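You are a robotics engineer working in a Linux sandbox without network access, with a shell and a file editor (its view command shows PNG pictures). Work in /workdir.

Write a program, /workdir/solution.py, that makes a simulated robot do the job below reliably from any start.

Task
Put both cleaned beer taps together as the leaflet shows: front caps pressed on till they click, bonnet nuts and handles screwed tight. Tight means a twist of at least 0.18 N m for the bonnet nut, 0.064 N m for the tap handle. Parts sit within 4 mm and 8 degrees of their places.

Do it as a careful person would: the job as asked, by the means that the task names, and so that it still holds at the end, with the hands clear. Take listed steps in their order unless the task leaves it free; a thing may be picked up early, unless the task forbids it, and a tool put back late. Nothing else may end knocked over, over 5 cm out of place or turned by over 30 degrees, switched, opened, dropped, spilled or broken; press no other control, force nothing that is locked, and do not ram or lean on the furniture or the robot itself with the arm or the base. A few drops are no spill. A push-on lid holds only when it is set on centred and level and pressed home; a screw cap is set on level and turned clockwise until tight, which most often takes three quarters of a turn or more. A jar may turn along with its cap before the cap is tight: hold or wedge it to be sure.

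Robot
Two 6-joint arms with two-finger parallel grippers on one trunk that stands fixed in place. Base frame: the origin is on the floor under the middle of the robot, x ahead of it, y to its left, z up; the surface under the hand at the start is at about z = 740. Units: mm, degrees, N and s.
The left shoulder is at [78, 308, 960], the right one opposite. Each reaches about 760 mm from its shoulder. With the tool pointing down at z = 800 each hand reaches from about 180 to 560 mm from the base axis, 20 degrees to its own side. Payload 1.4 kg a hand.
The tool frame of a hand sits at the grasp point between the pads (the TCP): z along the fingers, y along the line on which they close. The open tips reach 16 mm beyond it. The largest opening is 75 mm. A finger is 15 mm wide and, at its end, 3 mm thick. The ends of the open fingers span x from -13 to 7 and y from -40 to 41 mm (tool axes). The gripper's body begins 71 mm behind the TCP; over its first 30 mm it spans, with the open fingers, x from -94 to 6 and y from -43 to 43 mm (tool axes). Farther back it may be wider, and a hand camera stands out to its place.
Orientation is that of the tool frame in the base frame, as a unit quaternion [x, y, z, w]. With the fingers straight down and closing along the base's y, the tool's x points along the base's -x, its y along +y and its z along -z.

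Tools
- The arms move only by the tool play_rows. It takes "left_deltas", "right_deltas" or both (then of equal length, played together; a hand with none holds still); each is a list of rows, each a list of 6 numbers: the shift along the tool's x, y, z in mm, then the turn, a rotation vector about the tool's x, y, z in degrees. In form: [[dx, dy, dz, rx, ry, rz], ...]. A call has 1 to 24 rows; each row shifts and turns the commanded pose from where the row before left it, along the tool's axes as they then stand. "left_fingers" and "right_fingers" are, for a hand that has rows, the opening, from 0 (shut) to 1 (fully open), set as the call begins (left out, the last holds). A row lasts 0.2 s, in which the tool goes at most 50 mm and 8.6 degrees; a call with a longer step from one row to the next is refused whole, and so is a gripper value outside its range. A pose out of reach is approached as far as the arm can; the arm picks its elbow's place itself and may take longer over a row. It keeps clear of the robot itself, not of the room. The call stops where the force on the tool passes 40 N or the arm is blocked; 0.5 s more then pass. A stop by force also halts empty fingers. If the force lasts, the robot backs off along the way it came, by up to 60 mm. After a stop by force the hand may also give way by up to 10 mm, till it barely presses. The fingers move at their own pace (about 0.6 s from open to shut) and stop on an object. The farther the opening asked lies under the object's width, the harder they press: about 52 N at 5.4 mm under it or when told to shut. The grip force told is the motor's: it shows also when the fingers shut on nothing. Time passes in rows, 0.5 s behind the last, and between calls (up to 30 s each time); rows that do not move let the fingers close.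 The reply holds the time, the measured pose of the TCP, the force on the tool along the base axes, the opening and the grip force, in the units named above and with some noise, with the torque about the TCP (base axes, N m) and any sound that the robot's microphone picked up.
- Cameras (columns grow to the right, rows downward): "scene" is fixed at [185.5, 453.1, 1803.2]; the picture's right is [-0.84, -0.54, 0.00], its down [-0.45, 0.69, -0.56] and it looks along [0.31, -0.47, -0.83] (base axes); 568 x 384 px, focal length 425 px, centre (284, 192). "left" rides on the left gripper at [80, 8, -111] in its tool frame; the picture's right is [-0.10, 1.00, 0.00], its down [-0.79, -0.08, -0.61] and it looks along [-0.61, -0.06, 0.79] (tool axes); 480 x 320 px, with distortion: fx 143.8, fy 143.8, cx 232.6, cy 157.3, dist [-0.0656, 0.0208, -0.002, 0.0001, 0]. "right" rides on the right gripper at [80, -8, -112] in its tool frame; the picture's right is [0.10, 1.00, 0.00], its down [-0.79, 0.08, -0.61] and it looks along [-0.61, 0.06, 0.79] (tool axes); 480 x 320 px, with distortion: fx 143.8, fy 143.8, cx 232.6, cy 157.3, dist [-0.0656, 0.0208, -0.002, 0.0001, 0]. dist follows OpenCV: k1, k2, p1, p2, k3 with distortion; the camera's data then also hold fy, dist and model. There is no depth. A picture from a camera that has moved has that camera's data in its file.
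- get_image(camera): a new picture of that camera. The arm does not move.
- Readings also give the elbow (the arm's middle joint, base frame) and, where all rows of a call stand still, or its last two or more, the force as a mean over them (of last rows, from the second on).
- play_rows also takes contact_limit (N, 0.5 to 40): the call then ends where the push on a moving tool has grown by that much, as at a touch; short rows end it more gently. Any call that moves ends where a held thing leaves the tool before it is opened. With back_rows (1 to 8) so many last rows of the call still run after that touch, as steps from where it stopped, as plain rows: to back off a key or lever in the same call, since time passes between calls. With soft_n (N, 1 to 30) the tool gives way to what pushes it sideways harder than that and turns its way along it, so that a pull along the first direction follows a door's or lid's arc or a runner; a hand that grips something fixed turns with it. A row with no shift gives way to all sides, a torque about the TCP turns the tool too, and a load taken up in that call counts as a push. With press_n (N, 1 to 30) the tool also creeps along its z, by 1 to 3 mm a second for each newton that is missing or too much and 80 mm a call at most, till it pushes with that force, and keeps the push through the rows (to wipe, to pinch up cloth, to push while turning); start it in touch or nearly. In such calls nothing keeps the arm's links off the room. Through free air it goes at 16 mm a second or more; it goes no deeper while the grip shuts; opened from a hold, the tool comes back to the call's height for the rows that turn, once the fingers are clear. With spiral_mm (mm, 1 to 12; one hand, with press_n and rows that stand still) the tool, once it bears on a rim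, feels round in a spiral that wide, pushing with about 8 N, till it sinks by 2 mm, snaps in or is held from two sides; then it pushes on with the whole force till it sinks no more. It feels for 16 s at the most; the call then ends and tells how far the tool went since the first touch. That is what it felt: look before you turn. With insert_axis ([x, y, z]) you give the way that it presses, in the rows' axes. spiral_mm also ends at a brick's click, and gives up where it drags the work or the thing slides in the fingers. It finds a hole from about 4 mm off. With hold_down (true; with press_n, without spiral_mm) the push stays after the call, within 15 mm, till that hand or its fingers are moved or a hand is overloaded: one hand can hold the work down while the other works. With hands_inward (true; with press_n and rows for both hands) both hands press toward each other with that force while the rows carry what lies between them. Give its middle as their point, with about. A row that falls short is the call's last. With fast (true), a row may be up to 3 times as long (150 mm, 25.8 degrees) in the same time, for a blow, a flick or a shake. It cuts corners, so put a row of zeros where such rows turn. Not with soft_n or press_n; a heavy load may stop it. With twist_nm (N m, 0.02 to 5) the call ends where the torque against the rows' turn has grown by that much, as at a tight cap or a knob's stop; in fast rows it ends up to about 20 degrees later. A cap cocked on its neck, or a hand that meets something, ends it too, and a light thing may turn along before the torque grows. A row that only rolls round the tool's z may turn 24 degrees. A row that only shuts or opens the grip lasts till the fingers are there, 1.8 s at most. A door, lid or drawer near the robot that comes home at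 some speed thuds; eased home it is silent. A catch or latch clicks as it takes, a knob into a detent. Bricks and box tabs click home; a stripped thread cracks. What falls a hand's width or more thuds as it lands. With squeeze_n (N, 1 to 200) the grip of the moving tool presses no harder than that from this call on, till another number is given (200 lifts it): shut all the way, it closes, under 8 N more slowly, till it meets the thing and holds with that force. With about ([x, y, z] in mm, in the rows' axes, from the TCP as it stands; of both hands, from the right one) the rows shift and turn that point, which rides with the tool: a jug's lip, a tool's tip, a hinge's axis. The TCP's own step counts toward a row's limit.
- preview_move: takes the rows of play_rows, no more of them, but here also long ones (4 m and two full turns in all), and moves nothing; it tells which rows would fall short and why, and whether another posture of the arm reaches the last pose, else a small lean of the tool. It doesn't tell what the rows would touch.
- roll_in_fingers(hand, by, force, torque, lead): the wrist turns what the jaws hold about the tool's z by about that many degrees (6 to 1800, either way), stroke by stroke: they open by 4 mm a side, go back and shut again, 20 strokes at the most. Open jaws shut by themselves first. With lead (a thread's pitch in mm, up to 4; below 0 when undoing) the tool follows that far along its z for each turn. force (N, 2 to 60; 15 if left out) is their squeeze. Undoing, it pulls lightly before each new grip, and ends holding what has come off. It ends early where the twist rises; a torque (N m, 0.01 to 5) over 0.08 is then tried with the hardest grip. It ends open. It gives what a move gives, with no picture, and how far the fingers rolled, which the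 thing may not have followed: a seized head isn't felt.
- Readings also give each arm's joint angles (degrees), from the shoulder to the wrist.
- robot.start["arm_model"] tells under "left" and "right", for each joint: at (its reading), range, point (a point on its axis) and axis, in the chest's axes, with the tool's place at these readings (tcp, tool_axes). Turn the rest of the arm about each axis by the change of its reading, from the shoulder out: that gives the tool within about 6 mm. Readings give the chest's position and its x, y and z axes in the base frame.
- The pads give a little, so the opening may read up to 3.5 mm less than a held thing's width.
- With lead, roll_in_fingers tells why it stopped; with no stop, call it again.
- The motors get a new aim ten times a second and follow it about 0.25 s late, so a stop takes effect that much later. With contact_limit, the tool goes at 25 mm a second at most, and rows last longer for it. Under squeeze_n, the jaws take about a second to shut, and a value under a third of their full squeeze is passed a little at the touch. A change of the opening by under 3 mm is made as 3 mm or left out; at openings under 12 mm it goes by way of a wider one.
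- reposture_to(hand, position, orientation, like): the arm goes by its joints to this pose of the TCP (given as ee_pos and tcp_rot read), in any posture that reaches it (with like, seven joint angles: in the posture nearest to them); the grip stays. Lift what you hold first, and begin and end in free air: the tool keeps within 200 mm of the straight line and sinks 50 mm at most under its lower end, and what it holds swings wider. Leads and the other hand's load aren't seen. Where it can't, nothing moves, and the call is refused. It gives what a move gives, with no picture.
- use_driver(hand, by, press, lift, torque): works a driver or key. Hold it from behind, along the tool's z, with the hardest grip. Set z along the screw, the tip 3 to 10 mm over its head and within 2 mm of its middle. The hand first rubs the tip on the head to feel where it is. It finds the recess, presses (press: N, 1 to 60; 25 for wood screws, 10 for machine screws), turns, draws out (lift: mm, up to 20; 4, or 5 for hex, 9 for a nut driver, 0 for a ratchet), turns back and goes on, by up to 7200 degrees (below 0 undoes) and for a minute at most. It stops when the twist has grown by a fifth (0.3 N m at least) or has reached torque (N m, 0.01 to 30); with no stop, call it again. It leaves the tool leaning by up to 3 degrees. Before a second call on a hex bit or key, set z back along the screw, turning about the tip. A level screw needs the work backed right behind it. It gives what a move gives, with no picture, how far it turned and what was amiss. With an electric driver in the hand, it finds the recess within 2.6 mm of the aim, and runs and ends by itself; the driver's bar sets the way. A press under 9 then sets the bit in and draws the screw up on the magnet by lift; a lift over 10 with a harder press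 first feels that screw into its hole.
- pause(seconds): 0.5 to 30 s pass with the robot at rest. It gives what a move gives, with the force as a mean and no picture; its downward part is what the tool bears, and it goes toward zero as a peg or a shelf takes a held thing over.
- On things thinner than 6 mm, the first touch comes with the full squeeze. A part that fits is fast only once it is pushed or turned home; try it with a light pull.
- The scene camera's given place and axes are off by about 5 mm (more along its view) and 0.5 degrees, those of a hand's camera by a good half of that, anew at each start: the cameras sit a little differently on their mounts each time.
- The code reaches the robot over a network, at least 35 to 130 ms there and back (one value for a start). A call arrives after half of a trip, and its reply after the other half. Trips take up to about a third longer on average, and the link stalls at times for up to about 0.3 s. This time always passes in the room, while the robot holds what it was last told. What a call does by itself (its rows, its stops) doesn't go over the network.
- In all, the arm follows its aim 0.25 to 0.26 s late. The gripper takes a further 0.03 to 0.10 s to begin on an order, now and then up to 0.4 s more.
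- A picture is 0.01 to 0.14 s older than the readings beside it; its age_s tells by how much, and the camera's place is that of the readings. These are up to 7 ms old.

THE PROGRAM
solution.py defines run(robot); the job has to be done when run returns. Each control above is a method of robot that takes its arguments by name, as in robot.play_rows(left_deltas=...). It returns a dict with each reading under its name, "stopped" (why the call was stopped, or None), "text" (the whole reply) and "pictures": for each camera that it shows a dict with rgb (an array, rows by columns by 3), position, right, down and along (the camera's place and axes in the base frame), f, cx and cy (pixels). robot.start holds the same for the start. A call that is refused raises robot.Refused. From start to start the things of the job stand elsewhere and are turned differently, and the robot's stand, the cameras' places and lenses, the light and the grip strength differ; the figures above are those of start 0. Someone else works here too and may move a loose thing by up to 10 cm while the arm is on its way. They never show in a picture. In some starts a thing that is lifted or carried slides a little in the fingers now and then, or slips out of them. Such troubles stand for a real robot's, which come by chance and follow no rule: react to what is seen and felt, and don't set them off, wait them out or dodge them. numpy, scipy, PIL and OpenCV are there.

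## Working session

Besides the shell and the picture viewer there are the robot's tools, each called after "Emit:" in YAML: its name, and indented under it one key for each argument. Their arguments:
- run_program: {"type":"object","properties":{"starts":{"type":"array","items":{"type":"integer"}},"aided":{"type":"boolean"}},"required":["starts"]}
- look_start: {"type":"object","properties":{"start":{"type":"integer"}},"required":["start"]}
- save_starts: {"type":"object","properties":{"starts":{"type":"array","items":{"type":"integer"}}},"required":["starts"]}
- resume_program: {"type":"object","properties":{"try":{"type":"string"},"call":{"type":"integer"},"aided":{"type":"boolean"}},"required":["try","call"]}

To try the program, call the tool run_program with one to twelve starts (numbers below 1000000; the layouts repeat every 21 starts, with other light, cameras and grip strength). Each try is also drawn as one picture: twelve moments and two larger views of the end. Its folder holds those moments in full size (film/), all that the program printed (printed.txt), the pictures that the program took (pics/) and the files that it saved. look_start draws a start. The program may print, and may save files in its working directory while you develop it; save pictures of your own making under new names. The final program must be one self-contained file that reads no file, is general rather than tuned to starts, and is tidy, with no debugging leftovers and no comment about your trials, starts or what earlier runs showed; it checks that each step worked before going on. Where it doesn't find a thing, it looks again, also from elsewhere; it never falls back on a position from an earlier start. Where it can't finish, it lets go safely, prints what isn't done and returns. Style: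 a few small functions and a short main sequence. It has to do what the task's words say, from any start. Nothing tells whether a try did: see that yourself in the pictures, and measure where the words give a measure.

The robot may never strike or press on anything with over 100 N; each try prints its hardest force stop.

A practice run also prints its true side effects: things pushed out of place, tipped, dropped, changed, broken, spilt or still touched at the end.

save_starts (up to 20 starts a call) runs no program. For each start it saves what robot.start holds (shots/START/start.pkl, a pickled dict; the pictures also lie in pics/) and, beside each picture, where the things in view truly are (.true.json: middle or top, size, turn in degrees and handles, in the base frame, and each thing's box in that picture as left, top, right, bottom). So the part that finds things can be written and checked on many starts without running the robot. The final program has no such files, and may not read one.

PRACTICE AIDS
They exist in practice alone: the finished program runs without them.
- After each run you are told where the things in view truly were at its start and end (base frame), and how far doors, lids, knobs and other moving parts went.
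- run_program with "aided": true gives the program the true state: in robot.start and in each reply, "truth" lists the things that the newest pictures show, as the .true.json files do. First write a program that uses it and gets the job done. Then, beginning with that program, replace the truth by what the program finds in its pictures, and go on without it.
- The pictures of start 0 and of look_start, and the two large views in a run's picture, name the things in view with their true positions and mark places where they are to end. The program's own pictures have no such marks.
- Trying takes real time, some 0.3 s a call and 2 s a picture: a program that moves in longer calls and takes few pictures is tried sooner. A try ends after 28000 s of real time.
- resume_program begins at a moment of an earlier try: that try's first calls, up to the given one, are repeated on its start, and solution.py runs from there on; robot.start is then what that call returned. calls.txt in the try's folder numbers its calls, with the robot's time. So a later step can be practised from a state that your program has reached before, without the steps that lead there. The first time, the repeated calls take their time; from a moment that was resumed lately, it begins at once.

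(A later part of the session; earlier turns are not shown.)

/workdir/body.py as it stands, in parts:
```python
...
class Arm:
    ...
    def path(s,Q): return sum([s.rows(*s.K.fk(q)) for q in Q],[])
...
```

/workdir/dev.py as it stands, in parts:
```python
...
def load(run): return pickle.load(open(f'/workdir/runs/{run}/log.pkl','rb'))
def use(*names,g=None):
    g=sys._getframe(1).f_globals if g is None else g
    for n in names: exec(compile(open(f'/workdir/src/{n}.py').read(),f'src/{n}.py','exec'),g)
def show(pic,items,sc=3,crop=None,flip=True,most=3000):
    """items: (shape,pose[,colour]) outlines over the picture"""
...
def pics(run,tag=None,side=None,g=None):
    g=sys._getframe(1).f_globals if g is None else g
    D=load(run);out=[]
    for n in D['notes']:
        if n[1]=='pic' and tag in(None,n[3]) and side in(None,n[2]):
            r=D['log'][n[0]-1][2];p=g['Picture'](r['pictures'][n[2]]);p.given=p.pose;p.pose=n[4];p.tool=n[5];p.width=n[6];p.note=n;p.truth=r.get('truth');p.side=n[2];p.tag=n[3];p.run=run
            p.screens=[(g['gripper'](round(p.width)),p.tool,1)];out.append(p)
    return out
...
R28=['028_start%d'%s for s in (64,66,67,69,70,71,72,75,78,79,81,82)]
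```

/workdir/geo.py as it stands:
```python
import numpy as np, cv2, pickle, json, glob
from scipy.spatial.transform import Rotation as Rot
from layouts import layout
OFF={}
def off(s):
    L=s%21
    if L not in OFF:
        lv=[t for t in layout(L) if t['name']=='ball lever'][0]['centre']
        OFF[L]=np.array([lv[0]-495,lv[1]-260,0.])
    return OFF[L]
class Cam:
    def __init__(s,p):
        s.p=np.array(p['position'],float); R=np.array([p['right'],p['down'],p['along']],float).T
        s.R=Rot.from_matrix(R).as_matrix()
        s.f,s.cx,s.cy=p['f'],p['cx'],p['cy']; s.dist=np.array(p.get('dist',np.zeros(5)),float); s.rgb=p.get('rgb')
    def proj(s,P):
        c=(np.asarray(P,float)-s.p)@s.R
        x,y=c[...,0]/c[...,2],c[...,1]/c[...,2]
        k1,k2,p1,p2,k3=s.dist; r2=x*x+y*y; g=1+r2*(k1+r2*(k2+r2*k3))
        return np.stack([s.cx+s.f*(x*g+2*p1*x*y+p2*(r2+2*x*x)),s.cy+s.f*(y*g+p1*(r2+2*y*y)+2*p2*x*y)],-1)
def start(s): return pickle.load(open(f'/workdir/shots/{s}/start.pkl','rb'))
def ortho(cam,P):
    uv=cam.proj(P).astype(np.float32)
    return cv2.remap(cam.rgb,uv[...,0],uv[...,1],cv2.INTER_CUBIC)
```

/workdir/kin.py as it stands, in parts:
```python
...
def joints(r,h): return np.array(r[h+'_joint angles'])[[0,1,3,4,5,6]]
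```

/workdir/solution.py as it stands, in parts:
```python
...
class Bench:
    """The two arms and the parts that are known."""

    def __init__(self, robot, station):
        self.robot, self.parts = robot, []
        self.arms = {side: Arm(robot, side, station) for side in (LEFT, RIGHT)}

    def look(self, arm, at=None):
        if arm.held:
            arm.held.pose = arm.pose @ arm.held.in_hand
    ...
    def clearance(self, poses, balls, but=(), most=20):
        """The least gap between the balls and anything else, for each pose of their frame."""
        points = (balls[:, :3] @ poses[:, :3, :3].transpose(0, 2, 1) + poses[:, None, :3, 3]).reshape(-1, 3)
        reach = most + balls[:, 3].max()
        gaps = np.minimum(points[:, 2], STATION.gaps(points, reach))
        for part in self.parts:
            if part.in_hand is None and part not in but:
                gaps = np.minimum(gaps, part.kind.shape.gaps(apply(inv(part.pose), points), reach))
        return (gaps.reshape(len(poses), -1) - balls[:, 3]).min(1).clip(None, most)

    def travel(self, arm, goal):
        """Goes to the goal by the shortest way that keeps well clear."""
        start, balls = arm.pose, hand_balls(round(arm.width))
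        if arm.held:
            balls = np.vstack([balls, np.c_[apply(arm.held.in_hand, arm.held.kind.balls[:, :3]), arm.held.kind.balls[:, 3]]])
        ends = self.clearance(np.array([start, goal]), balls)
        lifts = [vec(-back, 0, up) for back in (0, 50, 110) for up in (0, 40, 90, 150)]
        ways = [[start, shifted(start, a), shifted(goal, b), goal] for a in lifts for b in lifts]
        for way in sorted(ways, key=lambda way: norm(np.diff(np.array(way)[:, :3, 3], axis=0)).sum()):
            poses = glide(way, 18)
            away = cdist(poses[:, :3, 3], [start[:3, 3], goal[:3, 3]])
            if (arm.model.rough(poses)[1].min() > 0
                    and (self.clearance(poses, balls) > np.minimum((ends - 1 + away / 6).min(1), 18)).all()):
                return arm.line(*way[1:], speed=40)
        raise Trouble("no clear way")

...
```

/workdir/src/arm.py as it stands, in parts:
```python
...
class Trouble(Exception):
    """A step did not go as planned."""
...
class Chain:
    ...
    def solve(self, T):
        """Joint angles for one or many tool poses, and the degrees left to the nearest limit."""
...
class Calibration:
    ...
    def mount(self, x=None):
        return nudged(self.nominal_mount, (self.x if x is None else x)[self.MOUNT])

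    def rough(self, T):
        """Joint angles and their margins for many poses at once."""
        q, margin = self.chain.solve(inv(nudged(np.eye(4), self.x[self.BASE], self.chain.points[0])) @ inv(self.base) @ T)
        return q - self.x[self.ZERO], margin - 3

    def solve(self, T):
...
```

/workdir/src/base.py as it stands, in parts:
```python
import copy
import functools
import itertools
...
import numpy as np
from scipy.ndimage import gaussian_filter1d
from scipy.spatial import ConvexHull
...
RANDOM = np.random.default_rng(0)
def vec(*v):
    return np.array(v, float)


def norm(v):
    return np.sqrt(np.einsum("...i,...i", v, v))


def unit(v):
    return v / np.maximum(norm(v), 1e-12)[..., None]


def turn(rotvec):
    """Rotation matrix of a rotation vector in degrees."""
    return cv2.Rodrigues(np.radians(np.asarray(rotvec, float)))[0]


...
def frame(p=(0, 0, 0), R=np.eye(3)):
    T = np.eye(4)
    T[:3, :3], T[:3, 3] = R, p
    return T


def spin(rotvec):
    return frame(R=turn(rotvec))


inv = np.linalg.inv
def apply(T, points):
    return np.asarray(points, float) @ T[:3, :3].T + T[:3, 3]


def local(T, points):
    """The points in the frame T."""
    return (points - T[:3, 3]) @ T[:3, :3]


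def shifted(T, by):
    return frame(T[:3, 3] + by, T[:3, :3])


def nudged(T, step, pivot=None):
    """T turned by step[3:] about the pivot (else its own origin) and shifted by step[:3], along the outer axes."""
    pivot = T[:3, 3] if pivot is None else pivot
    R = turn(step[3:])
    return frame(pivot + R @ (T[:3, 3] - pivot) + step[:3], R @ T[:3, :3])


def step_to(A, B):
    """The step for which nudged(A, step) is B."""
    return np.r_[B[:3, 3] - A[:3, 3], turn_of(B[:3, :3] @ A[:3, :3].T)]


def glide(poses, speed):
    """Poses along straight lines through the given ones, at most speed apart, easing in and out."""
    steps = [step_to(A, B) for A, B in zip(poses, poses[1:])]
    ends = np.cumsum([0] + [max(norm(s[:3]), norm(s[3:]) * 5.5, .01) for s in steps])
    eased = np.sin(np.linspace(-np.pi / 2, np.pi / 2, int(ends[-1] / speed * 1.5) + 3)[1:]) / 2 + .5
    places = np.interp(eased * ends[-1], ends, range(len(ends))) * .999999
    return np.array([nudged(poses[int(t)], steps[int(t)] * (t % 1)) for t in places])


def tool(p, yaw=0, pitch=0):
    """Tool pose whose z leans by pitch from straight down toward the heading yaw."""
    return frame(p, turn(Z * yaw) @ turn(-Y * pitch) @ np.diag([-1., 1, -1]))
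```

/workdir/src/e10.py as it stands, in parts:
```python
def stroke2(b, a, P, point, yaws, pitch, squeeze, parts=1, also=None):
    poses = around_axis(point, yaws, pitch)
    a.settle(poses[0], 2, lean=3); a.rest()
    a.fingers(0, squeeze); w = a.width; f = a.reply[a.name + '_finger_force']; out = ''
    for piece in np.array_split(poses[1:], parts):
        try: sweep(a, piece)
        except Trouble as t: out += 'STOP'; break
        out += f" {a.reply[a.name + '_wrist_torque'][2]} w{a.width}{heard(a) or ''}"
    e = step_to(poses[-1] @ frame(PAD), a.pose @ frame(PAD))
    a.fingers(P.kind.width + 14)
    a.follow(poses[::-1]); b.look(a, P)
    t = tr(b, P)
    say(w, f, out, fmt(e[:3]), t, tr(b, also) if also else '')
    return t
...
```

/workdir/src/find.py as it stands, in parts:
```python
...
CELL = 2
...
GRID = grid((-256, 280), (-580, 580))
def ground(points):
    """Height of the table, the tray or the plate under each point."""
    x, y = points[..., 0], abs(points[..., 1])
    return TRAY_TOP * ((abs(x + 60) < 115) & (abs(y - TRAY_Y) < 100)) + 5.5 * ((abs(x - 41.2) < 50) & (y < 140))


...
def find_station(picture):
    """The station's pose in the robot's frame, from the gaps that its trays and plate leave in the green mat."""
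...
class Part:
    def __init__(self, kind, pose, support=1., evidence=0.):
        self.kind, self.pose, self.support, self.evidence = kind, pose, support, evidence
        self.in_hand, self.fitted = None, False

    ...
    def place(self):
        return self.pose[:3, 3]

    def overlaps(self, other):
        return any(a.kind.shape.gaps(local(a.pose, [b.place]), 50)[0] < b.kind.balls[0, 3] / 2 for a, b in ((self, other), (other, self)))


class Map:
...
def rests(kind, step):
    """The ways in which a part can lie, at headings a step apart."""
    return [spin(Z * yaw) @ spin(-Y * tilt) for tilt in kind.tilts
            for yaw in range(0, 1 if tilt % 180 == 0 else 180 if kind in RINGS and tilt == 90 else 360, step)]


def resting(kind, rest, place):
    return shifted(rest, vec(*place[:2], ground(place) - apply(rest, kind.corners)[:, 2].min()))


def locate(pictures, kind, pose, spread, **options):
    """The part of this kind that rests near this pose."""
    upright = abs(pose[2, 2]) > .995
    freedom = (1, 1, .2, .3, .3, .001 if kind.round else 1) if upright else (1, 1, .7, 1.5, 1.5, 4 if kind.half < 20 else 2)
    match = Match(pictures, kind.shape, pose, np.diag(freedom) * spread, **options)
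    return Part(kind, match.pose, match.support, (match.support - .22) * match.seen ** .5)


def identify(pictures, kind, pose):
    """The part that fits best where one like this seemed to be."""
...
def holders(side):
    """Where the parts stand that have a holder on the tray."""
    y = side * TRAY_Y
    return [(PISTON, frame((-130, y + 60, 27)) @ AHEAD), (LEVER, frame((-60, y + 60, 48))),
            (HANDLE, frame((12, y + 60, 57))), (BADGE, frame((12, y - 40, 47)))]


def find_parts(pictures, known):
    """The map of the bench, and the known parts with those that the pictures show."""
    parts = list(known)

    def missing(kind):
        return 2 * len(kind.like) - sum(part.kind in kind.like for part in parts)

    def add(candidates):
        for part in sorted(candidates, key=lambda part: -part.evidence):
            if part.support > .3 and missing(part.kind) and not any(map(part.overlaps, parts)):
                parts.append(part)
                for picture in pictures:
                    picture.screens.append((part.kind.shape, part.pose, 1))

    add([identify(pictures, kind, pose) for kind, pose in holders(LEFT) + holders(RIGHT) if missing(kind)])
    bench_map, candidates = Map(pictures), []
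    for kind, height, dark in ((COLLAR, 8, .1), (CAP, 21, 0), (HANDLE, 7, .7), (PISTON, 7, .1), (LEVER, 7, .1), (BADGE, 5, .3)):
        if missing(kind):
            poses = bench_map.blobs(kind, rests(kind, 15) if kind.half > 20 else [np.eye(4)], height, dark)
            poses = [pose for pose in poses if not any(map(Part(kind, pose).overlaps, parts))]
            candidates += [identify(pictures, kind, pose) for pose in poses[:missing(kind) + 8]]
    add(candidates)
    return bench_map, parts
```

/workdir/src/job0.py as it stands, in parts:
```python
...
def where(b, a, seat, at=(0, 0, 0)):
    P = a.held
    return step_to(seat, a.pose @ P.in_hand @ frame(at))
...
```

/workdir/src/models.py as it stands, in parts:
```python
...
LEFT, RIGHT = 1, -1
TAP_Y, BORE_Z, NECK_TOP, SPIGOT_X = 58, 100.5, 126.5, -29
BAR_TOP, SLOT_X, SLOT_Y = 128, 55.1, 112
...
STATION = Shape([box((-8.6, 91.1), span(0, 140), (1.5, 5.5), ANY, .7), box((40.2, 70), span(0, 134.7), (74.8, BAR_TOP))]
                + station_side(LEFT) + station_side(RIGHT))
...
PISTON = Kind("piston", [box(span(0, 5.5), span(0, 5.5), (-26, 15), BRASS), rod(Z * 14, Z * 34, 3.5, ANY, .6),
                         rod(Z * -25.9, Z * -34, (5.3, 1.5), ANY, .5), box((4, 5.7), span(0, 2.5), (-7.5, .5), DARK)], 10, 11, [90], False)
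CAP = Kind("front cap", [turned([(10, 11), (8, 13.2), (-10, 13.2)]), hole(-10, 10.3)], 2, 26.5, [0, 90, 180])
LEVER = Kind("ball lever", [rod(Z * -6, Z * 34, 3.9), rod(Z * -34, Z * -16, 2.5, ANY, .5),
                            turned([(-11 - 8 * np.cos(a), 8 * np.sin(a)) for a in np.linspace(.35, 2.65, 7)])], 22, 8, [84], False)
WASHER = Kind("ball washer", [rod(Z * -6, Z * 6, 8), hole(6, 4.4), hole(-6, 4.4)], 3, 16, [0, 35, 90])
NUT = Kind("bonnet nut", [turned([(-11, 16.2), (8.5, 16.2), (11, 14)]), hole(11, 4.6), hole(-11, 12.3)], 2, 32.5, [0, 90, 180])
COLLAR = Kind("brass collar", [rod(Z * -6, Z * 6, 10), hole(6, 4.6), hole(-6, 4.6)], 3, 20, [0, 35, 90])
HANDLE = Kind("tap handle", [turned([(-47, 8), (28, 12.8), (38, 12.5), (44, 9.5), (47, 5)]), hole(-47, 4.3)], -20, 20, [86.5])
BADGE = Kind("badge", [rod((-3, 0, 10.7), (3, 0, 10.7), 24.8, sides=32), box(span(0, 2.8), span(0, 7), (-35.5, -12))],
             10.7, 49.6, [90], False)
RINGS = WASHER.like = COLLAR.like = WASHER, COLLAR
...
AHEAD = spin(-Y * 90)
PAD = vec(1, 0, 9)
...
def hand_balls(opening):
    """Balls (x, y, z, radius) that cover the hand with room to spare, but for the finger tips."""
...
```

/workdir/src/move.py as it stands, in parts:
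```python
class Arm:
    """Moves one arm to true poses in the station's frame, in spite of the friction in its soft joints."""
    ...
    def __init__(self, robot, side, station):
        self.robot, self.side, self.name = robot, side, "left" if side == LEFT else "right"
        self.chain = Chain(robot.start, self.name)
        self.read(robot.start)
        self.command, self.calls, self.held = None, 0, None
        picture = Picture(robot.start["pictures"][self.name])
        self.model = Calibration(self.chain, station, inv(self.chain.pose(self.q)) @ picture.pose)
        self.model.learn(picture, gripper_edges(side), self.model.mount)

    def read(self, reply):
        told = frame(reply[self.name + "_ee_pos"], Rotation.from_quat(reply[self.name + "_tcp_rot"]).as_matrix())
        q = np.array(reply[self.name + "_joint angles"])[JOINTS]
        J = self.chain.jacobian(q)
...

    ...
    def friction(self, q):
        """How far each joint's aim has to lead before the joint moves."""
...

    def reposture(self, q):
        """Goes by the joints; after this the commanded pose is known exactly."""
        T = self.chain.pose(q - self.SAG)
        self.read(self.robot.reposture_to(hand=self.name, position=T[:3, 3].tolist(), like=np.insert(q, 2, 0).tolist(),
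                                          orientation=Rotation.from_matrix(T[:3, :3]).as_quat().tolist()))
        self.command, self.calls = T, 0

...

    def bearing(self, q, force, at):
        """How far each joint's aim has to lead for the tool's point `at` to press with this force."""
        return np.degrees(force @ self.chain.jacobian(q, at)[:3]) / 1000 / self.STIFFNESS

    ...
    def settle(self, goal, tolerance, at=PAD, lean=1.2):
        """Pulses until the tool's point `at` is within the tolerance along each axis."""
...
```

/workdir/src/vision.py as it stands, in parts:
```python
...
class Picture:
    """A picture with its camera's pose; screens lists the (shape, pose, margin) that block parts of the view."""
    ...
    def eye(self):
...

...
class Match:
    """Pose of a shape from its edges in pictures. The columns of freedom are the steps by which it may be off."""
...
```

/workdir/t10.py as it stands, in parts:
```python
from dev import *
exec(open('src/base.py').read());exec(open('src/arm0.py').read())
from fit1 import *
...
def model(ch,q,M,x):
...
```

```bash
cd /workdir; python3 - <<'E'
def sub(f,a,b):
    s=open(f).read();assert s.count(a)==1,(f,a,s.count(a));open(f,'w').write(s.replace(a,b))
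sub('src/base.py',s:=open('src/base.py').read()[open('src/base.py').read().index('def glide'):open('src/base.py').read().index('def tool')],'''def pace(poses, speed):
    """Places on a way through the poses (1.5 is midway between the second and third), at most speed apart, eased."""
    steps = [step_to(A, B) for A, B in zip(poses, poses[1:])]
    ends = np.cumsum([0] + [max(norm(s[:3]), norm(s[3:]) * 5.5, .01) for s in steps])
    eased = np.sin(np.linspace(-np.pi / 2, np.pi / 2, int(ends[-1] / speed * 1.5) + 3)[1:]) / 2 + .5
    return np.interp(eased * ends[-1], ends, range(len(ends)))


def between(keys, places):
    return np.transpose([np.interp(places, range(len(keys)), column) for column in np.transpose(keys)])


''')
sub('src/base.py','import copy\n','import collections\nimport copy\n')
sub('src/base.py','from scipy.ndimage','from scipy.linalg import block_diag\nfrom scipy.ndimage')
s=open('src/move.py').read()
i=s.index('    def reposture');j=s.index('    def bearing')
s=s[:i]+'''    def call(self, control, **arguments):
        try:
            self.read(getattr(self.robot, control)(**arguments))
        except self.robot.Refused as refusal:
            raise Trouble(refusal)
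        self.snapped |= "snap" in self.reply["text"]
        return self.reply["stopped"]

    def reposture(self, q):
        """Goes by the joints; after this the commanded pose is known exactly."""
        T = self.chain.pose(np.clip(q - self.SAG, *self.chain.limits))
        self.call("reposture_to", hand=self.name, position=T[:3, 3].tolist(), like=np.insert(q, 2, 0).tolist(),
                  orientation=Rotation.from_matrix(T[:3, :3]).as_quat().tolist())
        self.command, self.calls = T, 0

    def rest(self):
        """Takes all strain off the joints."""
        self.reposture(self.q)

    def rows(self, rows, **options):
        stopped = self.call("play_rows", **{self.name + "_deltas": rows}, **options)
        self.calls += 1
        if stopped:
            self.rest()
            raise Trouble(stopped)

    def play(self, aims):
        rows = []
        for q in aims:
            step = step_to(self.command, self.chain.pose(np.clip(q - self.SAG, *self.chain.limits)))
            n = int(max(norm(step[:3]) / 48, norm(step[3:]) / 8.4)) + 1
            for _ in range(n):
                rows.append((step.reshape(2, 3) / n @ self.command[:3, :3]).ravel().tolist())
                self.command = nudged(self.command, step / n)
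        for i in range(0, len(rows), 24):
            self.rows(rows[i:i + 24])

    def fingers(self, opening, squeeze=200):
        self.rows([[0] * 6], squeeze_n=squeeze, **{self.name + "_fingers": min(opening / 75, 1)})

    def run(self, path, relax=True):
        """One set of joint angles for each row; every joint's aim leads by its friction."""
        if relax and self.calls > 12:
            self.rest()
        lead, aims = np.zeros(6), []
        for a, b in zip([self.q, *path], path):
            lead = np.clip(lead + (b - a) / .15, -1, 1)
            aims.append(b + lead * self.friction(b))
        self.play(aims + [aims[-1]] + [path[-1]] * relax)

    def follow(self, poses, relax=True):
        self.run([self.model.solve(T) for T in poses], relax)

    def line(self, goal, speed):
        start = self.pose
        self.follow([nudged(start, step_to(start, goal) * t) for t in pace([start, goal], speed)])

    def note_exit(self, direction, distance):
        """Notes how the hand is to leave the tight place it is in or goes into."""
        self.exit = direction, direction @ self.pose[:3, 3] + distance

    def withdraw(self):
        if self.exit:
            (direction, level), self.exit = self.exit, None
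            self.line(shifted(self.pose, direction * max(level - direction @ self.pose[:3, 3], 0)), 12)

'''+s[j:]
s=s.replace('self.command, self.calls, self.held = None, 0, None','self.command, self.calls, self.held, self.exit, self.snapped = None, 0, None, None, False\n        self.home = tool((-230, side * 400, 220), 0, 30)')
open('src/move.py','w').write(s)
sub('src/find.py','self.in_hand, self.fitted = None, False','self.in_hand = self.gripped = None\n        self.fitted, self.sure = False, pose[2, 3] - ground(pose[:3, 3]) > 16')
sub('src/find.py','if part.support > .3 and missing(part.kind) and','if part.support > .3 and missing(part.kind) >= 0 and')
sub('src/find.py','holders(RIGHT) if missing(kind)])','holders(RIGHT) if missing(kind) > 0])')
sub('src/find.py','        if missing(kind):\n','        if missing(kind) > 0:\n')
E
cat > src/bench.py <<'E'
# ---------------------------------------------------------------- what stands where, and ways past it

PLAY = 14
VIEWS = np.array([(yaw, pitch) for yaw in range(-90, 91, 10) for pitch in range(-10, 71, 10)])
SURVEY = [(-170, 420, 260, 10), (40, 420, 260, 20), (-70, 300, 210, 20), (60, 200, 260, 20), (110, 20, 270, 55), (-150, 110, 260, 10)]
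NEAR_VIEWS = [(-35, 45, .27), (0, 20, 0), (35, 45, .27)]


class Bench:
    """The two arms and the parts that are known."""

    def __init__(self, robot):
        station = find_station(Picture(robot.start["pictures"]["scene"]))
        self.arms = {side: Arm(robot, side, station) for side in (LEFT, RIGHT)}
        self.parts = [Part(kind, pose) for kind, pose in holders(LEFT) + holders(RIGHT)]
        self.walls, self.surveys, self.stale = np.maximum(150 - GRID[..., 0], 0), 0, True
        for arm in self.arms.values():
            arm.reposture(arm.model.solve(arm.home))

    def clearance(self, poses, balls, but=None, most=20):
        """The least gap between the balls and anything else, for each pose of their frame."""
        points = (balls[:, :3] @ poses[:, :3, :3].transpose(0, 2, 1) + poses[:, None, :3, 3]).reshape(-1, 3)
        reach = most + balls[:, 3].max()
        i, j = np.int32((points - GRID[0, 0])[:, :2] / CELL).clip(0, np.subtract(self.walls.shape, 1)).T
        gaps = np.min([points[:, 2], STATION.gaps(points, reach), np.maximum(self.walls[i, j], points[:, 2] - 270)], 0)
        for part in self.parts:
            if part.in_hand is None and part is not but:
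                gaps = np.minimum(gaps, part.kind.shape.gaps(local(part.pose, points), reach))
        return (gaps.reshape(len(poses), -1) - balls[:, 3]).min(1).clip(None, most)

    def route(self, arm, goal):
        """Goes to the goal by the shortest way that keeps well clear."""
        arm.withdraw()
        start, balls = arm.pose, hand_balls(round(arm.width))
        if arm.held:
            balls = np.vstack([balls, np.c_[apply(arm.held.in_hand, arm.held.kind.balls[:, :3]), arm.held.kind.balls[:, 3]]])

        def stops(pose, q):
            poses = np.array([shifted(pose, vec(-back, 0, up)) for back in (0, 50, 110) for up in (0, 40, 90, 160)][1:])
            return [(pose, q)] + [(T, arm.model.solve(T)) for T in poses[arm.model.rough(poses)[1] > 2]]

        leaving, coming = stops(start, arm.q), stops(goal, arm.model.solve(goal))
        ends = self.clearance(np.array([start, goal]), balls)
        ways = [tuple(zip(leaving[0], a, b, coming[0])) for a in leaving for b in coming]
        for way, keys in sorted(ways, key=lambda way: norm(np.diff(np.array(way[0])[:, :3, 3], axis=0)).sum()):
            poses = np.array([arm.model.tool(q) for q in between(keys, pace(way, 18))])
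            away = cdist(poses[:, :3, 3], [start[:3, 3], goal[:3, 3]])
            if (self.clearance(poses, balls) > np.minimum((ends - 1.5 + away / 8).min(1), 16)).all():
                return arm.run(between(keys, pace(way, 40)))
        raise Trouble("no clear way")

    def travel(self, arm, goal):
        """Takes one arm to the goal; the other goes home first."""
        other = self.arms[-arm.side]
        if norm((other.pose - other.home)[:3, 3]) > 60:
            self.route(other, other.home)
        self.route(arm, goal)

    def look(self, arm, *at):
        """A picture in which all but the given parts count as screens."""
        if arm.held:
            arm.held.pose = arm.pose @ arm.held.in_hand
        picture = arm.picture([(part.kind.shape, part.pose, 1.5) for part in self.parts])
        picture.screens += [(STATION, np.eye(4), -1)] + [(part.kind.shape, part.pose, 0) for part in self.parts if part not in at]
        return picture

    def glance(self, arm, point, distance, yaw, pitch, slant=.14):
        """Turns the hand's camera on the point, from as near to this yaw and pitch as it can; tells whether it could."""
        poses = np.array([tool((0, 0, 0), *view) for view in VIEWS])
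        poses[:, :3, 3] = point - poses[:, :3, :3] @ (arm.model.mount()[:3, 3] + distance * unit(vec(-slant, 0, 1)))
        margin = arm.model.rough(poses)[1]
        heading = np.degrees(np.arctan2(*(point - apply(arm.model.base, arm.chain.points[0]))[1::-1]))
        cost = norm((VIEWS - (heading + yaw, pitch)) * (.6, 1)) + 60 / margin.clip(1)
        usable = (margin > 2) & (self.clearance(poses, hand_balls(round(arm.width))) > 12)
        for pose in poses[usable][np.argsort(cost[usable])[:3]]:
            with contextlib.suppress(Trouble):
                self.travel(arm, pose)
                return True
        return False

    def survey(self):
        """Looks over the bench with both hands for the loose parts, from other places each time."""
        loose, pictures = [part for part in self.parts if not part.fitted], []
        for side, arm in self.arms.items():
            self.travel(arm, arm.home)
            arm.fingers(75)
            pictures.append(self.look(arm, *loose))
            for x, y, distance, pitch in SURVEY:
                dx, dy, yaw = RANDOM.normal(size=3) * 20 * min(self.surveys, 2)
                if self.glance(arm, vec(x + dx, side * y + dy, 0), distance, yaw, pitch):
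                    pictures.append(self.look(arm, *loose))
        pictures = [picture for picture in pictures if picture.placed]
        if len(pictures) < 4:
            raise Trouble("the station is not in sight")
        self.walls, self.parts = find_parts(pictures, [part for part in self.parts if part.fitted])
        self.surveys, self.stale = self.surveys + 1, False

    def forget(self, part):
        """Gives up a part that is not where it was; if it was clearly there, the bench has changed."""
        self.parts.remove(part)
        self.stale |= part.support > .4

    def inspect(self, part):
        """Makes sure of a lying part's kind and pose from near by."""
        arm = min(self.arms.values(), key=lambda arm: norm(part.place - apply(arm.model.base, arm.chain.points[0])))
        if arm.width < 70:
            arm.withdraw()
            arm.fingers(75)
        pictures = [self.look(arm, part) for view in NEAR_VIEWS if self.glance(arm, part.place, 120 + part.kind.half, *view)]
        if pictures:
            found = identify(pictures, part.kind, part.pose)
            if found.support < .36 or any(found.overlaps(other) for other in self.parts if other.sure and other is not part):
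                return self.forget(part)
            part.kind, part.pose, part.support = found.kind, found.pose, found.support
        part.sure = True

    def choose(self, kind, side):
        """A loose part of this kind, best one from this side."""
        for _ in range(8):
            likely = [part for part in self.parts if not part.fitted and part.kind in ((kind,) if part.sure else kind.like)]
            if self.stale or not likely:
                self.survey()
                continue
            part = min(likely, key=lambda part: (side * part.place[1] < 0, part.kind is not kind, -part.support))
            if not part.sure:
                self.inspect(part)
            if part.sure and part.kind is kind:
                return part
        raise Trouble(f"no {kind.name} found")

    def watch(self, arm):
        """Finds how the held part sits in the fingers, also if it has slid."""
        part, R = arm.held, arm.pose[:3, :3]
        picture, pose = self.look(arm, part), arm.pose @ part.gripped
        ray = unit(pose[:3, 3] - picture.eye)
        across = (np.eye(3) - np.outer(ray, ray)) @ R
        firm, slid = (Match([picture], part.kind.shape, pose, block_diag(across * shifts, R * turns), apply(arm.pose, PAD))
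                      for shifts, turns in (((.7, .5, .7), (.7, 2, .7)), ((4, .5, 4), (1, 9, 1))))
        if slid.support > max(firm.support + .07, .4):
            firm, part.gripped = slid, inv(arm.pose) @ slid.pose
        part.pose = firm.pose if firm.support > .25 else pose
        part.in_hand = inv(arm.pose) @ part.pose
        return firm


E
cat > src/plan.py <<'E'
# ---------------------------------------------------------------- planning grips

SPINS = np.array([spin(Z * angle) for angle in range(0, 360, 10)])
LEANS = np.array([tool((0, 0, 0), 0, angle) @ frame(-PAD) for angle in range(-180, 180, 5)])
ALL_ROUND, FROM_BOTH_ENDS = ((spins[:, None] @ LEANS).reshape(-1, 4, 4) for spins in (SPINS, SPINS[::18]))
SPOTS = np.array([(x, y, 0) for y in (0, 60, -60, 120, -120) for x in (-160, -205)], float)
RAISE, BACK = frame(Z * 30), frame(-Z * 30)
Plan = collections.namedtuple("Plan", "cost arm pose grip target")


class Seat:
    """Where a part goes on. Its leading end (face from its middle) comes from lift above the mouth,
    meets the rim leaning and a little aside, and straightens as it goes depth in."""

    def __init__(self, kind, side):
        y = side * TAP_Y
        spigot, stem = frame((SPIGOT_X, y, BORE_Z)) @ AHEAD, frame((.5, y, 164))
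        self.mouth, self.face, self.lift, self.lean, self.aside, self.depth = {
            PISTON: (spigot, 26, 22, 10, -2.2, 24),
            CAP: (spigot, 10, 22, -4, -1, 6),
            LEVER: (frame((0, y, 103)), 34, 38, 0, 0, 7),
            WASHER: (stem, 6, 20, -8, -2.5, 39),
            NUT: (stem, 11, 22, -8, -2.5, 41.6),
            COLLAR: (stem, 6, 20, -8, -2.5, 24),
            HANDLE: (stem, 47, 20, -8, -2.5, 6),
            BADGE: (frame((SLOT_X, side * SLOT_Y, BAR_TOP)), 35.5, 22, 8, -2.2, 17)}[kind]
        self.kind, self.side, self.part = kind, side, None
        self.name = f"{'left' if side == LEFT else 'right'} {kind.name}"

    def pose(self, deeper=0):
        return self.mouth @ frame(Z * (self.face - self.depth - deeper))

    def offer(self, grip, depth, aside=0, across=0, lean=0):
        """The tool's pose in the mouth's frame; aside is the way in which the hand slides off when it is blocked."""
        slide = unit(grip[:3, 2] * (1, 1, 0))
        axis = np.cross(Z, slide)
        return frame(slide * aside + axis * across - Z * depth, turn(axis * lean)) @ frame(Z * self.face) @ grip

    def ways(self, grip):
        """For each way to turn the part about its axis: the mouth's pose, and poses that the tool has to pass."""
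        mouths = self.mouth @ SPINS[:None if self.kind.round else 1]
        keys = [self.offer(grip, depth, self.aside, 0, self.lean) for depth in (-self.lift, 0)] + [self.offer(grip, self.depth)]
        return mouths, mouths[:, None] @ keys


class Spot:
    """A pose in which a part can be put down on the table."""

    def __init__(self, kind, pose):
        self.kind, self.pose = kind, pose

    def ways(self, grip):
        poses = self.pose @ SPINS[:None if self.kind.round else 1]
        return poses, np.stack([RAISE @ poses @ grip, poses @ grip], 1)


def awkward(bench, arm, poses, opening, part):
    """How awkward each tool pose is for the arm; endless where it is out of reach or touches something but the part."""
    q, margin = arm.model.rough(poses)
    gap = np.zeros(margin.shape)
    if (margin > 1).any():
        gap[margin > 1] = bench.clearance(poses[margin > 1], hand_balls(round(opening)), part, 8)
    pitch, roll = np.degrees(np.arccos(-poses[..., 2, 2].clip(-1, 1))), np.degrees(np.arcsin(poses[..., 2, 1].clip(-1, 1)))
    cost = (15 / margin.clip(1) + 2 / gap.clip(.1) + ((pitch - 45) / 20) ** 2 + (roll / 20) ** 2
            + ((q[..., 4] - 90) / 60) ** 2 + (q[..., 5] / 90) ** 2)
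    return np.where(gap > 0, cost, np.inf)


def grips(bench, arm, part, pose):
    """The ways to take the part in this pose, as tool poses in its frame with their costs; the best first."""
    kind, opening = part.kind, part.kind.width + PLAY
    poses = pose @ frame(Z * kind.grip) @ (ALL_ROUND if kind.round else FROM_BOTH_ENDS)
    poses = poses[poses[:, 2, 2] < -.3]
    tips = np.array([(x, y * opening / 2, 16, 0) for x in (7, -3.5) for y in (1, -1)])
    short = 2 - bench.clearance(poses, tips, part, 2)
    poses[:, 2, 3] += short
    cost = awkward(bench, arm, poses, opening, part) + np.where(short < 5, short / 3, np.inf)
    poses, cost = poses[cost < 100], cost[cost < 100]
    cost = (cost * 3 + awkward(bench, arm, RAISE @ poses, opening, part) + awkward(bench, arm, RAISE @ poses @ BACK, opening, part)) / 5
    order = np.argsort(cost)[:(cost < 100).sum()]
    found = inv(pose) @ poses[order]
    return [(cost[order[i]], found[i]) for i in sorted(np.unique(found[:, 2, :3].round(1), axis=0, return_index=True)[1])]


def placing(bench, arm, part, grip, target):
    """The cost of the best way to bring the part to a seat or spot with this grip, and the target's pose for it."""
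    poses, keys = target.ways(grip)
    cost = awkward(bench, arm, keys, part.kind.width + 8, part).mean(1)
    return cost.min(), poses[cost.argmin()]


def best_plan(bench, part, pose, targets):
    """The best plan to bring the part from this pose to one of the targets, each given with a further cost."""
    best = Plan(np.inf, None, None, None, None)
    for arm, pose in itertools.product(bench.arms.values(), [pose, pose @ spin(X * 180)][:1 + (part.kind in RINGS)]):
        for (cost, grip), (further, target) in itertools.product(grips(bench, arm, part, pose), targets):
            if cost + further < best.cost:
                plan = Plan(cost + further + placing(bench, arm, part, grip, target)[0], arm, pose, grip, target)
                best = min(best, plan, key=lambda plan: plan.cost)
    return best


def free_spots(bench, part):
    """Poses on the free table in which the part can lie still."""
    room = cdist(SPOTS, [other.place for other in bench.parts if other is not part] + [Z * 999]).min(1).clip(0, 110)
    turns = [np.eye(4)] if part.kind in RINGS else rests(part.kind, 45)
    return [Spot(part.kind, resting(part.kind, rest, place)) for place in SPOTS[np.argsort(-room, kind="stable")[[0, 2]]] for rest in turns]


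def plan_fetch(bench, part, seat):
    """The plan to take the part straight to its seat, or else to a spot from which that is easier."""
    direct = best_plan(bench, part, part.pose, [(0, seat)])
    if direct.cost < 22:
        return direct
    spots = [(6 + min(best_plan(bench, part, spot.pose, [(0, seat)]).cost, 60), spot) for spot in free_spots(bench, part)]
    return min(direct, best_plan(bench, part, part.pose, spots), key=lambda plan: plan.cost)


def plan_strokes(bench, part, point):
    """The arm and the tool poses, 7.5 degrees apart, of the best stroke to turn the part clockwise."""
    best = (np.inf, None, None)
    for arm, pitch in itertools.product(bench.arms.values(), (35, 45, 55)):
        poses = np.array([tool(point, yaw, pitch) @ frame(-PAD) for yaw in np.arange(105, -106, -7.5)])
        cost = np.maximum(*(awkward(bench, arm, poses @ back, part.kind.width + PLAY, part) for back in (np.eye(4), BACK)))
        for count in (13, 10, 7):
            for i in range(len(poses) - count + 1):
                best = min(best, (cost[i:i + count].max() + 80 / count, arm, poses[i:i + count]), key=lambda plan: plan[0])
    if best[1] is None:
        raise Trouble("no room to turn it")
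    return best[1:]


E
cat > src/job.py <<'E'
# ---------------------------------------------------------------- the job

SEARCH = [(0, 0), (-1.5, 0), (1.5, 0), (0, 1), (0, -1), (-3, 0), (3, 0)]
FINGER_TIP = vec(-3.5, 0, 16)
THREADS = {NUT: (133, 4.4), HANDLE: (184, 5)}  # height at which it is turned, and how far it goes down


def grasp(arm, kind, squeeze=200):
    arm.fingers(0, squeeze)
    if abs(arm.width - kind.width) > 4:
        raise Trouble(f"the fingers missed the {kind.name}")


def let_go(arm, kind):
    arm.rest()
    arm.fingers(kind.width + PLAY)
    if arm.held:
        arm.held.pose = arm.pose @ arm.held.in_hand
        arm.held.in_hand = arm.held = None
    arm.note_exit(-arm.pose[:3, 2], 40)
    arm.withdraw()


def pick(bench, part, plan):
    """Comes down on the part in stages, finding it anew at each, and takes it."""
    arm, kind, pictures = plan.arm, part.kind, []
    part.pose = plan.pose
    arm.withdraw()
    arm.fingers(kind.width + PLAY)
    bench.travel(arm, RAISE @ part.pose @ plan.grip @ BACK)
    arm.note_exit(unit(Z - arm.pose[:3, 2]), 0)
    for height, tolerance in ((25, (2, 2, 4)), (4, (1.5, 1.5, 3)), (0, (1.2, 1.2, .8))):
        pictures.append(bench.look(arm, part))
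        found = locate(pictures, kind, plan.pose, 1.5)
        if locate(pictures[-1:], kind, found.pose, .5).support < .25:
            bench.forget(part)
            raise Trouble(f"the {kind.name} is not where it was")
        part.pose = found.pose
        goal = frame(Z * height) @ part.pose @ plan.grip
        if height:
            arm.line(goal, 14)
        arm.settle(goal, tolerance, lean=2 if height else 1.2)
    part.sure = False
    grasp(arm, kind)
    bench.look(arm, part)
    part.in_hand = part.gripped = inv(arm.pose) @ part.pose
    part.in_hand[1, 3], arm.held = 0, part
    arm.note_exit(Z, 30)
    arm.withdraw()


def put_down(bench, arm, spot):
    part = arm.held
    pose = placing(bench, arm, part, inv(part.in_hand), spot)[1]
    bench.travel(arm, RAISE @ pose @ inv(part.in_hand))
    arm.note_exit(Z, 0)
    for height in (6, -1.5):
        bench.watch(arm)
        arm.line(frame(Z * height) @ pose @ inv(part.in_hand), 6)
    let_go(arm, part.kind)
    part.pose = pose


def fetch(bench, seat):
    """Gets a part for the seat into a hand, by way of the table if it lies badly; gives the arm."""
    for arm in bench.arms.values():
        if arm.held:
            return arm
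    part = bench.choose(seat.kind, seat.side)
    for _ in range(4):
        plan = plan_fetch(bench, part, seat)
        if plan.arm is None:
            break
        pick(bench, part, plan)
        if plan.target is seat:
            return plan.arm
        put_down(bench, plan.arm, plan.target)
        bench.inspect(part)
        if not part.sure or part.kind is not seat.kind:
            raise Trouble(f"the {seat.kind.name} did not stay where it was put")
    part.sure = False
    raise Trouble(f"no way to take the {seat.kind.name}")


def aim(bench, arm, goal, tip):
    """Steers the held part by sight until its tip is where it is in the goal pose."""
    part, tolerance = arm.held, .7 + .7 * abs(goal[:3, 2])
    for _ in range(4):
        bench.watch(arm)
        error = abs(step_to(goal @ frame(tip), part.pose @ frame(tip)))
        if (error < np.r_[tolerance * 1.3, 2.5, 2.5, 2.5]).all():
            return
        arm.settle(goal @ inv(part.in_hand), tolerance, apply(part.in_hand, tip), 2)


def insert(bench, arm, seat):
    """Feels the held part into its mouth and brings it to its depth."""
    part, tip, entry = arm.held, -Z * seat.face, min(seat.depth + 4, 13)
    mouth = placing(bench, arm, part, inv(part.in_hand), seat)[1]

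    def hand(*key):
        return mouth @ seat.offer(inv(part.in_hand), *key)

    def reached(depth):
        end = local(mouth, apply(arm.pose @ part.in_hand, tip))
        return -end[2] > depth and norm(end[:2]) < 4.5

    for aside, across in SEARCH:
        leaning = seat.aside + aside, across, seat.lean
        bench.travel(arm, hand(-seat.lift, *leaning))
        bench.watch(arm)
        arm.rest()
        arm.note_exit(mouth[:3, 2], 0)
        arm.line(hand(-5, *leaning), 8)
        aim(bench, arm, hand(-3, *leaning) @ part.in_hand, tip)
        keys = [(-3, *leaning), (0, *leaning), (7, aside, across, seat.lean), (entry, 0, 0, 0)]
        arm.follow([hand(*key) for key in between(keys, np.interp(range(1, 36), (0, 3, 21, 35), range(4)))])
        if reached(3) and seat.depth > 10:
            arm.line(hand(seat.depth + 4 * (seat.kind is not PISTON)), 4)
        if reached(max(seat.depth - 4, 3)):
            return
    raise Trouble(f"the {part.kind.name} does not go on")


def press_cap(arm):
    """Presses harder and harder until the cap clicks; the soft wrist passes on a hard push only along the hand."""
    q, tip, along = arm.q, arm.held.in_hand[:3, 3], arm.pose[:3, 2]
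    arm.snapped, force = False, np.zeros(3)
    for push in range(13, 36, 3):
        last, force = force, 11 * X + (push - 11) * along / along[0]
        arm.play([q + arm.bearing(q, f, tip) for f in between([last, force], (.3, .7, 1, 1, 1))])
        if arm.snapped:
            break
    arm.play([q + arm.bearing(q, f, tip) for f in np.linspace(force, 0, 6)])
    if not arm.snapped:
        raise Trouble("the front cap does not click")


def check(bench, arm, part, pose):
    """Makes sure by a picture that the part sits in this pose."""
    part.pose, part.fitted, axis = pose, False, pose[:3, 2]
    match = Match([bench.look(arm, part)], part.kind.shape, pose, np.diag(np.r_[.5 + 3.5 * abs(axis * Z), 1, 1, .01]))
    if match.support < .25:
        bench.forget(part)
        raise Trouble(f"the {part.kind.name} is not at its place")
    if abs(match.step[2]) > 2.8:
        part.pose, part.sure = match.pose, True
        raise Trouble(f"the {part.kind.name} does not sit right")
    part.fitted = True


def put_on(bench, seat):
    arm = fetch(bench, seat)
    part = arm.held
    insert(bench, arm, seat)
    if seat.kind is CAP:
        press_cap(arm)
    let_go(arm, seat.kind)
    check(bench, arm, part, seat.pose())
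    seat.part = part


def push_home(bench, seat):
    """Pushes the piston to its stop with the shut fingers."""
    def finger(x):
        return tool((x, seat.side * TAP_Y, BORE_Z - 10), 0, 40) @ frame(-FINGER_TIP)

    arm = min(bench.arms.values(), key=lambda arm: awkward(bench, arm, np.array([finger(-85), finger(-42)]), 0, seat.part).sum())
    bench.travel(arm, finger(-88))
    bench.look(arm)
    arm.fingers(0)
    arm.note_exit(-X, 0)
    arm.settle(finger(-75), (3, 1, 2))
    for x in (-50, -22):
        bench.look(arm)
        arm.line(finger(x), 4)
    end = apply(arm.pose, FINGER_TIP)[0]
    arm.withdraw()
    if abs(end + 39) > 3.5:
        raise Trouble("the piston is not at its stop")
    seat.part.pose = seat.pose(27)


def screw(bench, seat):
    """Turns the part stroke by stroke until the twist stays well above that of free turning."""
    part, (height, drop) = seat.part, THREADS[seat.kind]
    arm, poses = plan_strokes(bench, part, vec(*seat.mouth[:2, 3], height))
    arm.fingers(part.kind.width + PLAY)
    bench.travel(arm, poses[0] @ BACK)
    bench.look(arm)
    arm.note_exit(-arm.pose[:3, 2], 0)
    arm.line(poses[0], 12)
    bench.look(arm)
    pieces, twists, high = np.split(poses[1:], len(poses) // 3), [], 0
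    for n in range(100):
        if n % len(pieces) == 0:
            if n:
                arm.fingers(part.kind.width + PLAY)
                arm.follow(poses[::-1])
            arm.settle(poses[0], 2, lean=3)
            arm.rest()
            grasp(arm, part.kind, 28)
        arm.follow(pieces[n % len(pieces)], relax=False)
        twists.append(arm.reply[arm.name + "_wrist_torque"][2])
        free = np.median(twists[n % len(pieces):-1:len(pieces)] or [.2])
        high = (high + 1) * (twists[-1] > min(free + .2, .4))
        if high == 2:
            let_go(arm, part.kind)
            return check(bench, arm, part, seat.pose(drop))
    raise Trouble(f"the {part.kind.name} does not get tight")


def recover(bench):
    """Gets the hands out of tight places after a trouble, and gives up a part that has slipped out."""
    for arm in bench.arms.values():
        arm.rest()
        if arm.held and arm.width < arm.held.kind.width / 2:
            bench.forget(arm.held)
            arm.held, bench.stale = None, True
        if arm.exit and not arm.held:
            arm.fingers(arm.width + PLAY)
        arm.withdraw()


def attempt(bench, action, seat):
    for tries_left in range(5, -1, -1):
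        try:
            recover(bench) if tries_left < 5 else None
            return action(bench, seat)
        except Trouble as trouble:
            print(f"{seat.name}: {trouble}")
            if not tries_left:
                raise


def leaflet():
    """The steps in their order: the left tap, the right tap, the badges."""
    tap = [(PISTON, push_home), (CAP,), (LEVER,), (WASHER,), (NUT, screw), (COLLAR,), (HANDLE, screw)]
    parts = [(Seat(kind, side), after) for side in (LEFT, RIGHT) for kind, *after in tap] + [(Seat(BADGE, side), []) for side in (LEFT, RIGHT)]
    return [(action, seat) for seat, after in parts for action in (put_on, *after)]


E
python3 - <<'E'
def sub(f,a,b):
    s=open(f).read();assert s.count(a)==1,(f,a,s.count(a));open(f,'w').write(s.replace(a,b))
sub('/workdir/src/base.py','import copy\n','import contextlib\nimport copy\n')
sub('/workdir/src/find.py','    return bench_map, parts\n','    return bench_map.walls, parts\n\n\n')
sub('/workdir/src/find.py','"""The map of the bench, and the known parts with those that the pictures show."""','"""The walls on the bench, and the known parts with those that the pictures show."""')
E
cat > t29.py <<'E'
from dev import *
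use('base','vision','models','arm','move','find','bench','plan','job')
import geo
def fmt(v, n=1): return '[' + ' '.join(f'{x:.{n}f}' for x in np.ravel(v)) + ']'
def ang(T): return f"y{np.degrees(np.arctan2(T[1,2],T[0,2])):.0f}p{np.degrees(np.arccos(-T[2,2])):.0f}r{np.degrees(np.arcsin(T[2,1])):.0f}"
R27=['027_start%d'%s for s in (45,46,49,50,51,53,54,57,58,61)]
Arm.reposture=lambda *a:None
import os
def found(run):
    f=f'cache/{run}.pkl'
    if not os.path.exists(f):
        P=[p for p in pics(run) if p.tag in('home2' if run[2]=='8' else 'home','survey')];N=pics(run,'near')
        for p in P+N: p.screens.append((STATION,np.eye(4),-1))
        w,parts=find_parts(P,[])
        for p in N+P: p.screens=p.screens[:2]
        parts=[p if p.sure else identify(P+N,p.kind,p.pose) for p in parts]
        pickle.dump((w,[(p.kind.name,p.pose,p.support) for p in parts]),open(f,'wb'))
    w,parts=pickle.load(open(f,'rb'));K={k.name:k for k in globals().values() if isinstance(k,Kind)}
    return w,[Part(K[n],T,s) for n,T,s in parts if s>.36]
def bench_of(run):
    class R: start=load(run)['start']
    b=Bench(R());b.walls,b.parts=found(run);return b
if __name__=='__main__':
  runs={int(r.split('start')[1])%21:r for r in R27+R28}
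  for L in map(int,sys.argv[2:]):
    if L not in runs: continue
    b=bench_of(runs[L]);t=time.time();out=[]
    for action,seat in leaflet():
        if action is screw:
            a,poses=plan_strokes(b,seat.part,vec(*seat.mouth[:2,3],THREADS[seat.kind][0]))
            if len(poses)<13 or sys.argv[1]=='0': out.append(f'screw {seat.name} {a.name} {ang(poses[0])} {len(poses)}')
        if action is push_home: seat.part.pose=seat.pose(27)
        if action is not put_on: continue
        c=[p for p in b.parts if not p.fitted and p.kind is seat.kind]
        if not c: out.append('missing '+seat.name);seat.part=Part(seat.kind,seat.pose());continue
        p=seat.part=max(c,key=lambda p:seat.side*p.place[1]);o=f'{seat.name} {fmt(p.place,0)} {fmt(p.pose[:3,2])}'
        for k in range(4):
            plan=plan_fetch(b,p,seat)
            if plan.arm is None: o+=' NONE';break
            T=placing(b,plan.arm,p,plan.grip,plan.target)[1]
            o+=f' | {plan.cost:.0f} {plan.arm.name[0]} {ang(plan.pose@plan.grip)}>{ang(T@plan.grip)}'
            if plan.target is seat: break
            p.pose=T;o+=f' to {fmt(p.place[:2],0)}{fmt(T[:3,2])}'
        if k or plan.cost>float(sys.argv[1]): out.append(o)
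        p.pose=seat.pose();p.fitted=True
    print(f'L{L} {time.time()-t:.0f}s',*out,sep='\n  ',flush=True)
E
mkdir -p cache; export OMP_NUM_THREADS=1 OPENBLAS_NUM_THREADS=1; python3 t29.py 0 1
```

```text
L1 4s
  left piston [-130 360 29] [-1.0 -0.0 0.0] | 2 l y6p38r5>y-0p40r0
  left front cap [-126 252 24] [-1.0 -0.2 0.0] | 2 l y5p39r-4>y-0p40r-0
  left ball lever [-60 360 48] [-0.0 -0.0 1.0] | 2 l y-15p45r1>y-0p45r0
  left ball washer [3 415 5] [0.0 -0.0 1.0] | 4 l y71p36r1>y-20p35r0
  left bonnet nut [-35 250 22] [-0.0 0.0 1.0] | 1 l y-0p40r-0>y-20p40r0
  screw left bonnet nut left y22p45r0 13
  left brass collar [-87 35 6] [-0.0 -0.0 1.0] | 68 r y50p45r0>y50p45r0 to [-160 0][0.0 0.0 1.0] | 68 r y50p45r0>y50p45r0 to [-160 0][0.0 0.0 1.0] | 68 r y50p45r0>y50p45r0 to [-160 0][0.0 0.0 1.0] | 68 r y50p45r0>y50p45r0 to [-160 0][0.0 0.0 1.0]
  left tap handle [-14 388 6] [1.0 -0.1 -0.0] NONE
  screw left tap handle left y22p45r0 13
  right piston [-130 -240 28] [-1.0 -0.0 -0.0] | 2 r y0p41r-0>y-0p40r-0
  right front cap [-148 -276 24] [-1.0 -0.1 0.0] | 3 r y3p45r-3>y0p45r0
  right ball lever [-60 -240 48] [-0.0 -0.0 1.0] | 2 r y-16p45r0>y-0p45r0
  right ball washer [-122 -353 15] [-0.0 -0.0 1.0] | 3 r y1p40r1>y30p40r-0
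  right bonnet nut [-58 -309 21] [-0.0 -0.0 1.0] | 2 r y10p42r0>y30p40r0
  screw right bonnet nut right y75p45r0 13
  right brass collar [-16 -127 9] [-0.4 -0.0 0.9] | 7 r y65p41r-23>y30p35r-0
  right tap handle [12 -240 58] [0.0 0.0 1.0] | 1 r y15p44r-0>y30p45r-0
  screw right tap handle right y75p45r0 13
  left badge [12 260 48] [0.0 -0.0 1.0] NONE
  right badge [12 -340 47] [0.0 0.0 1.0] NONE
```

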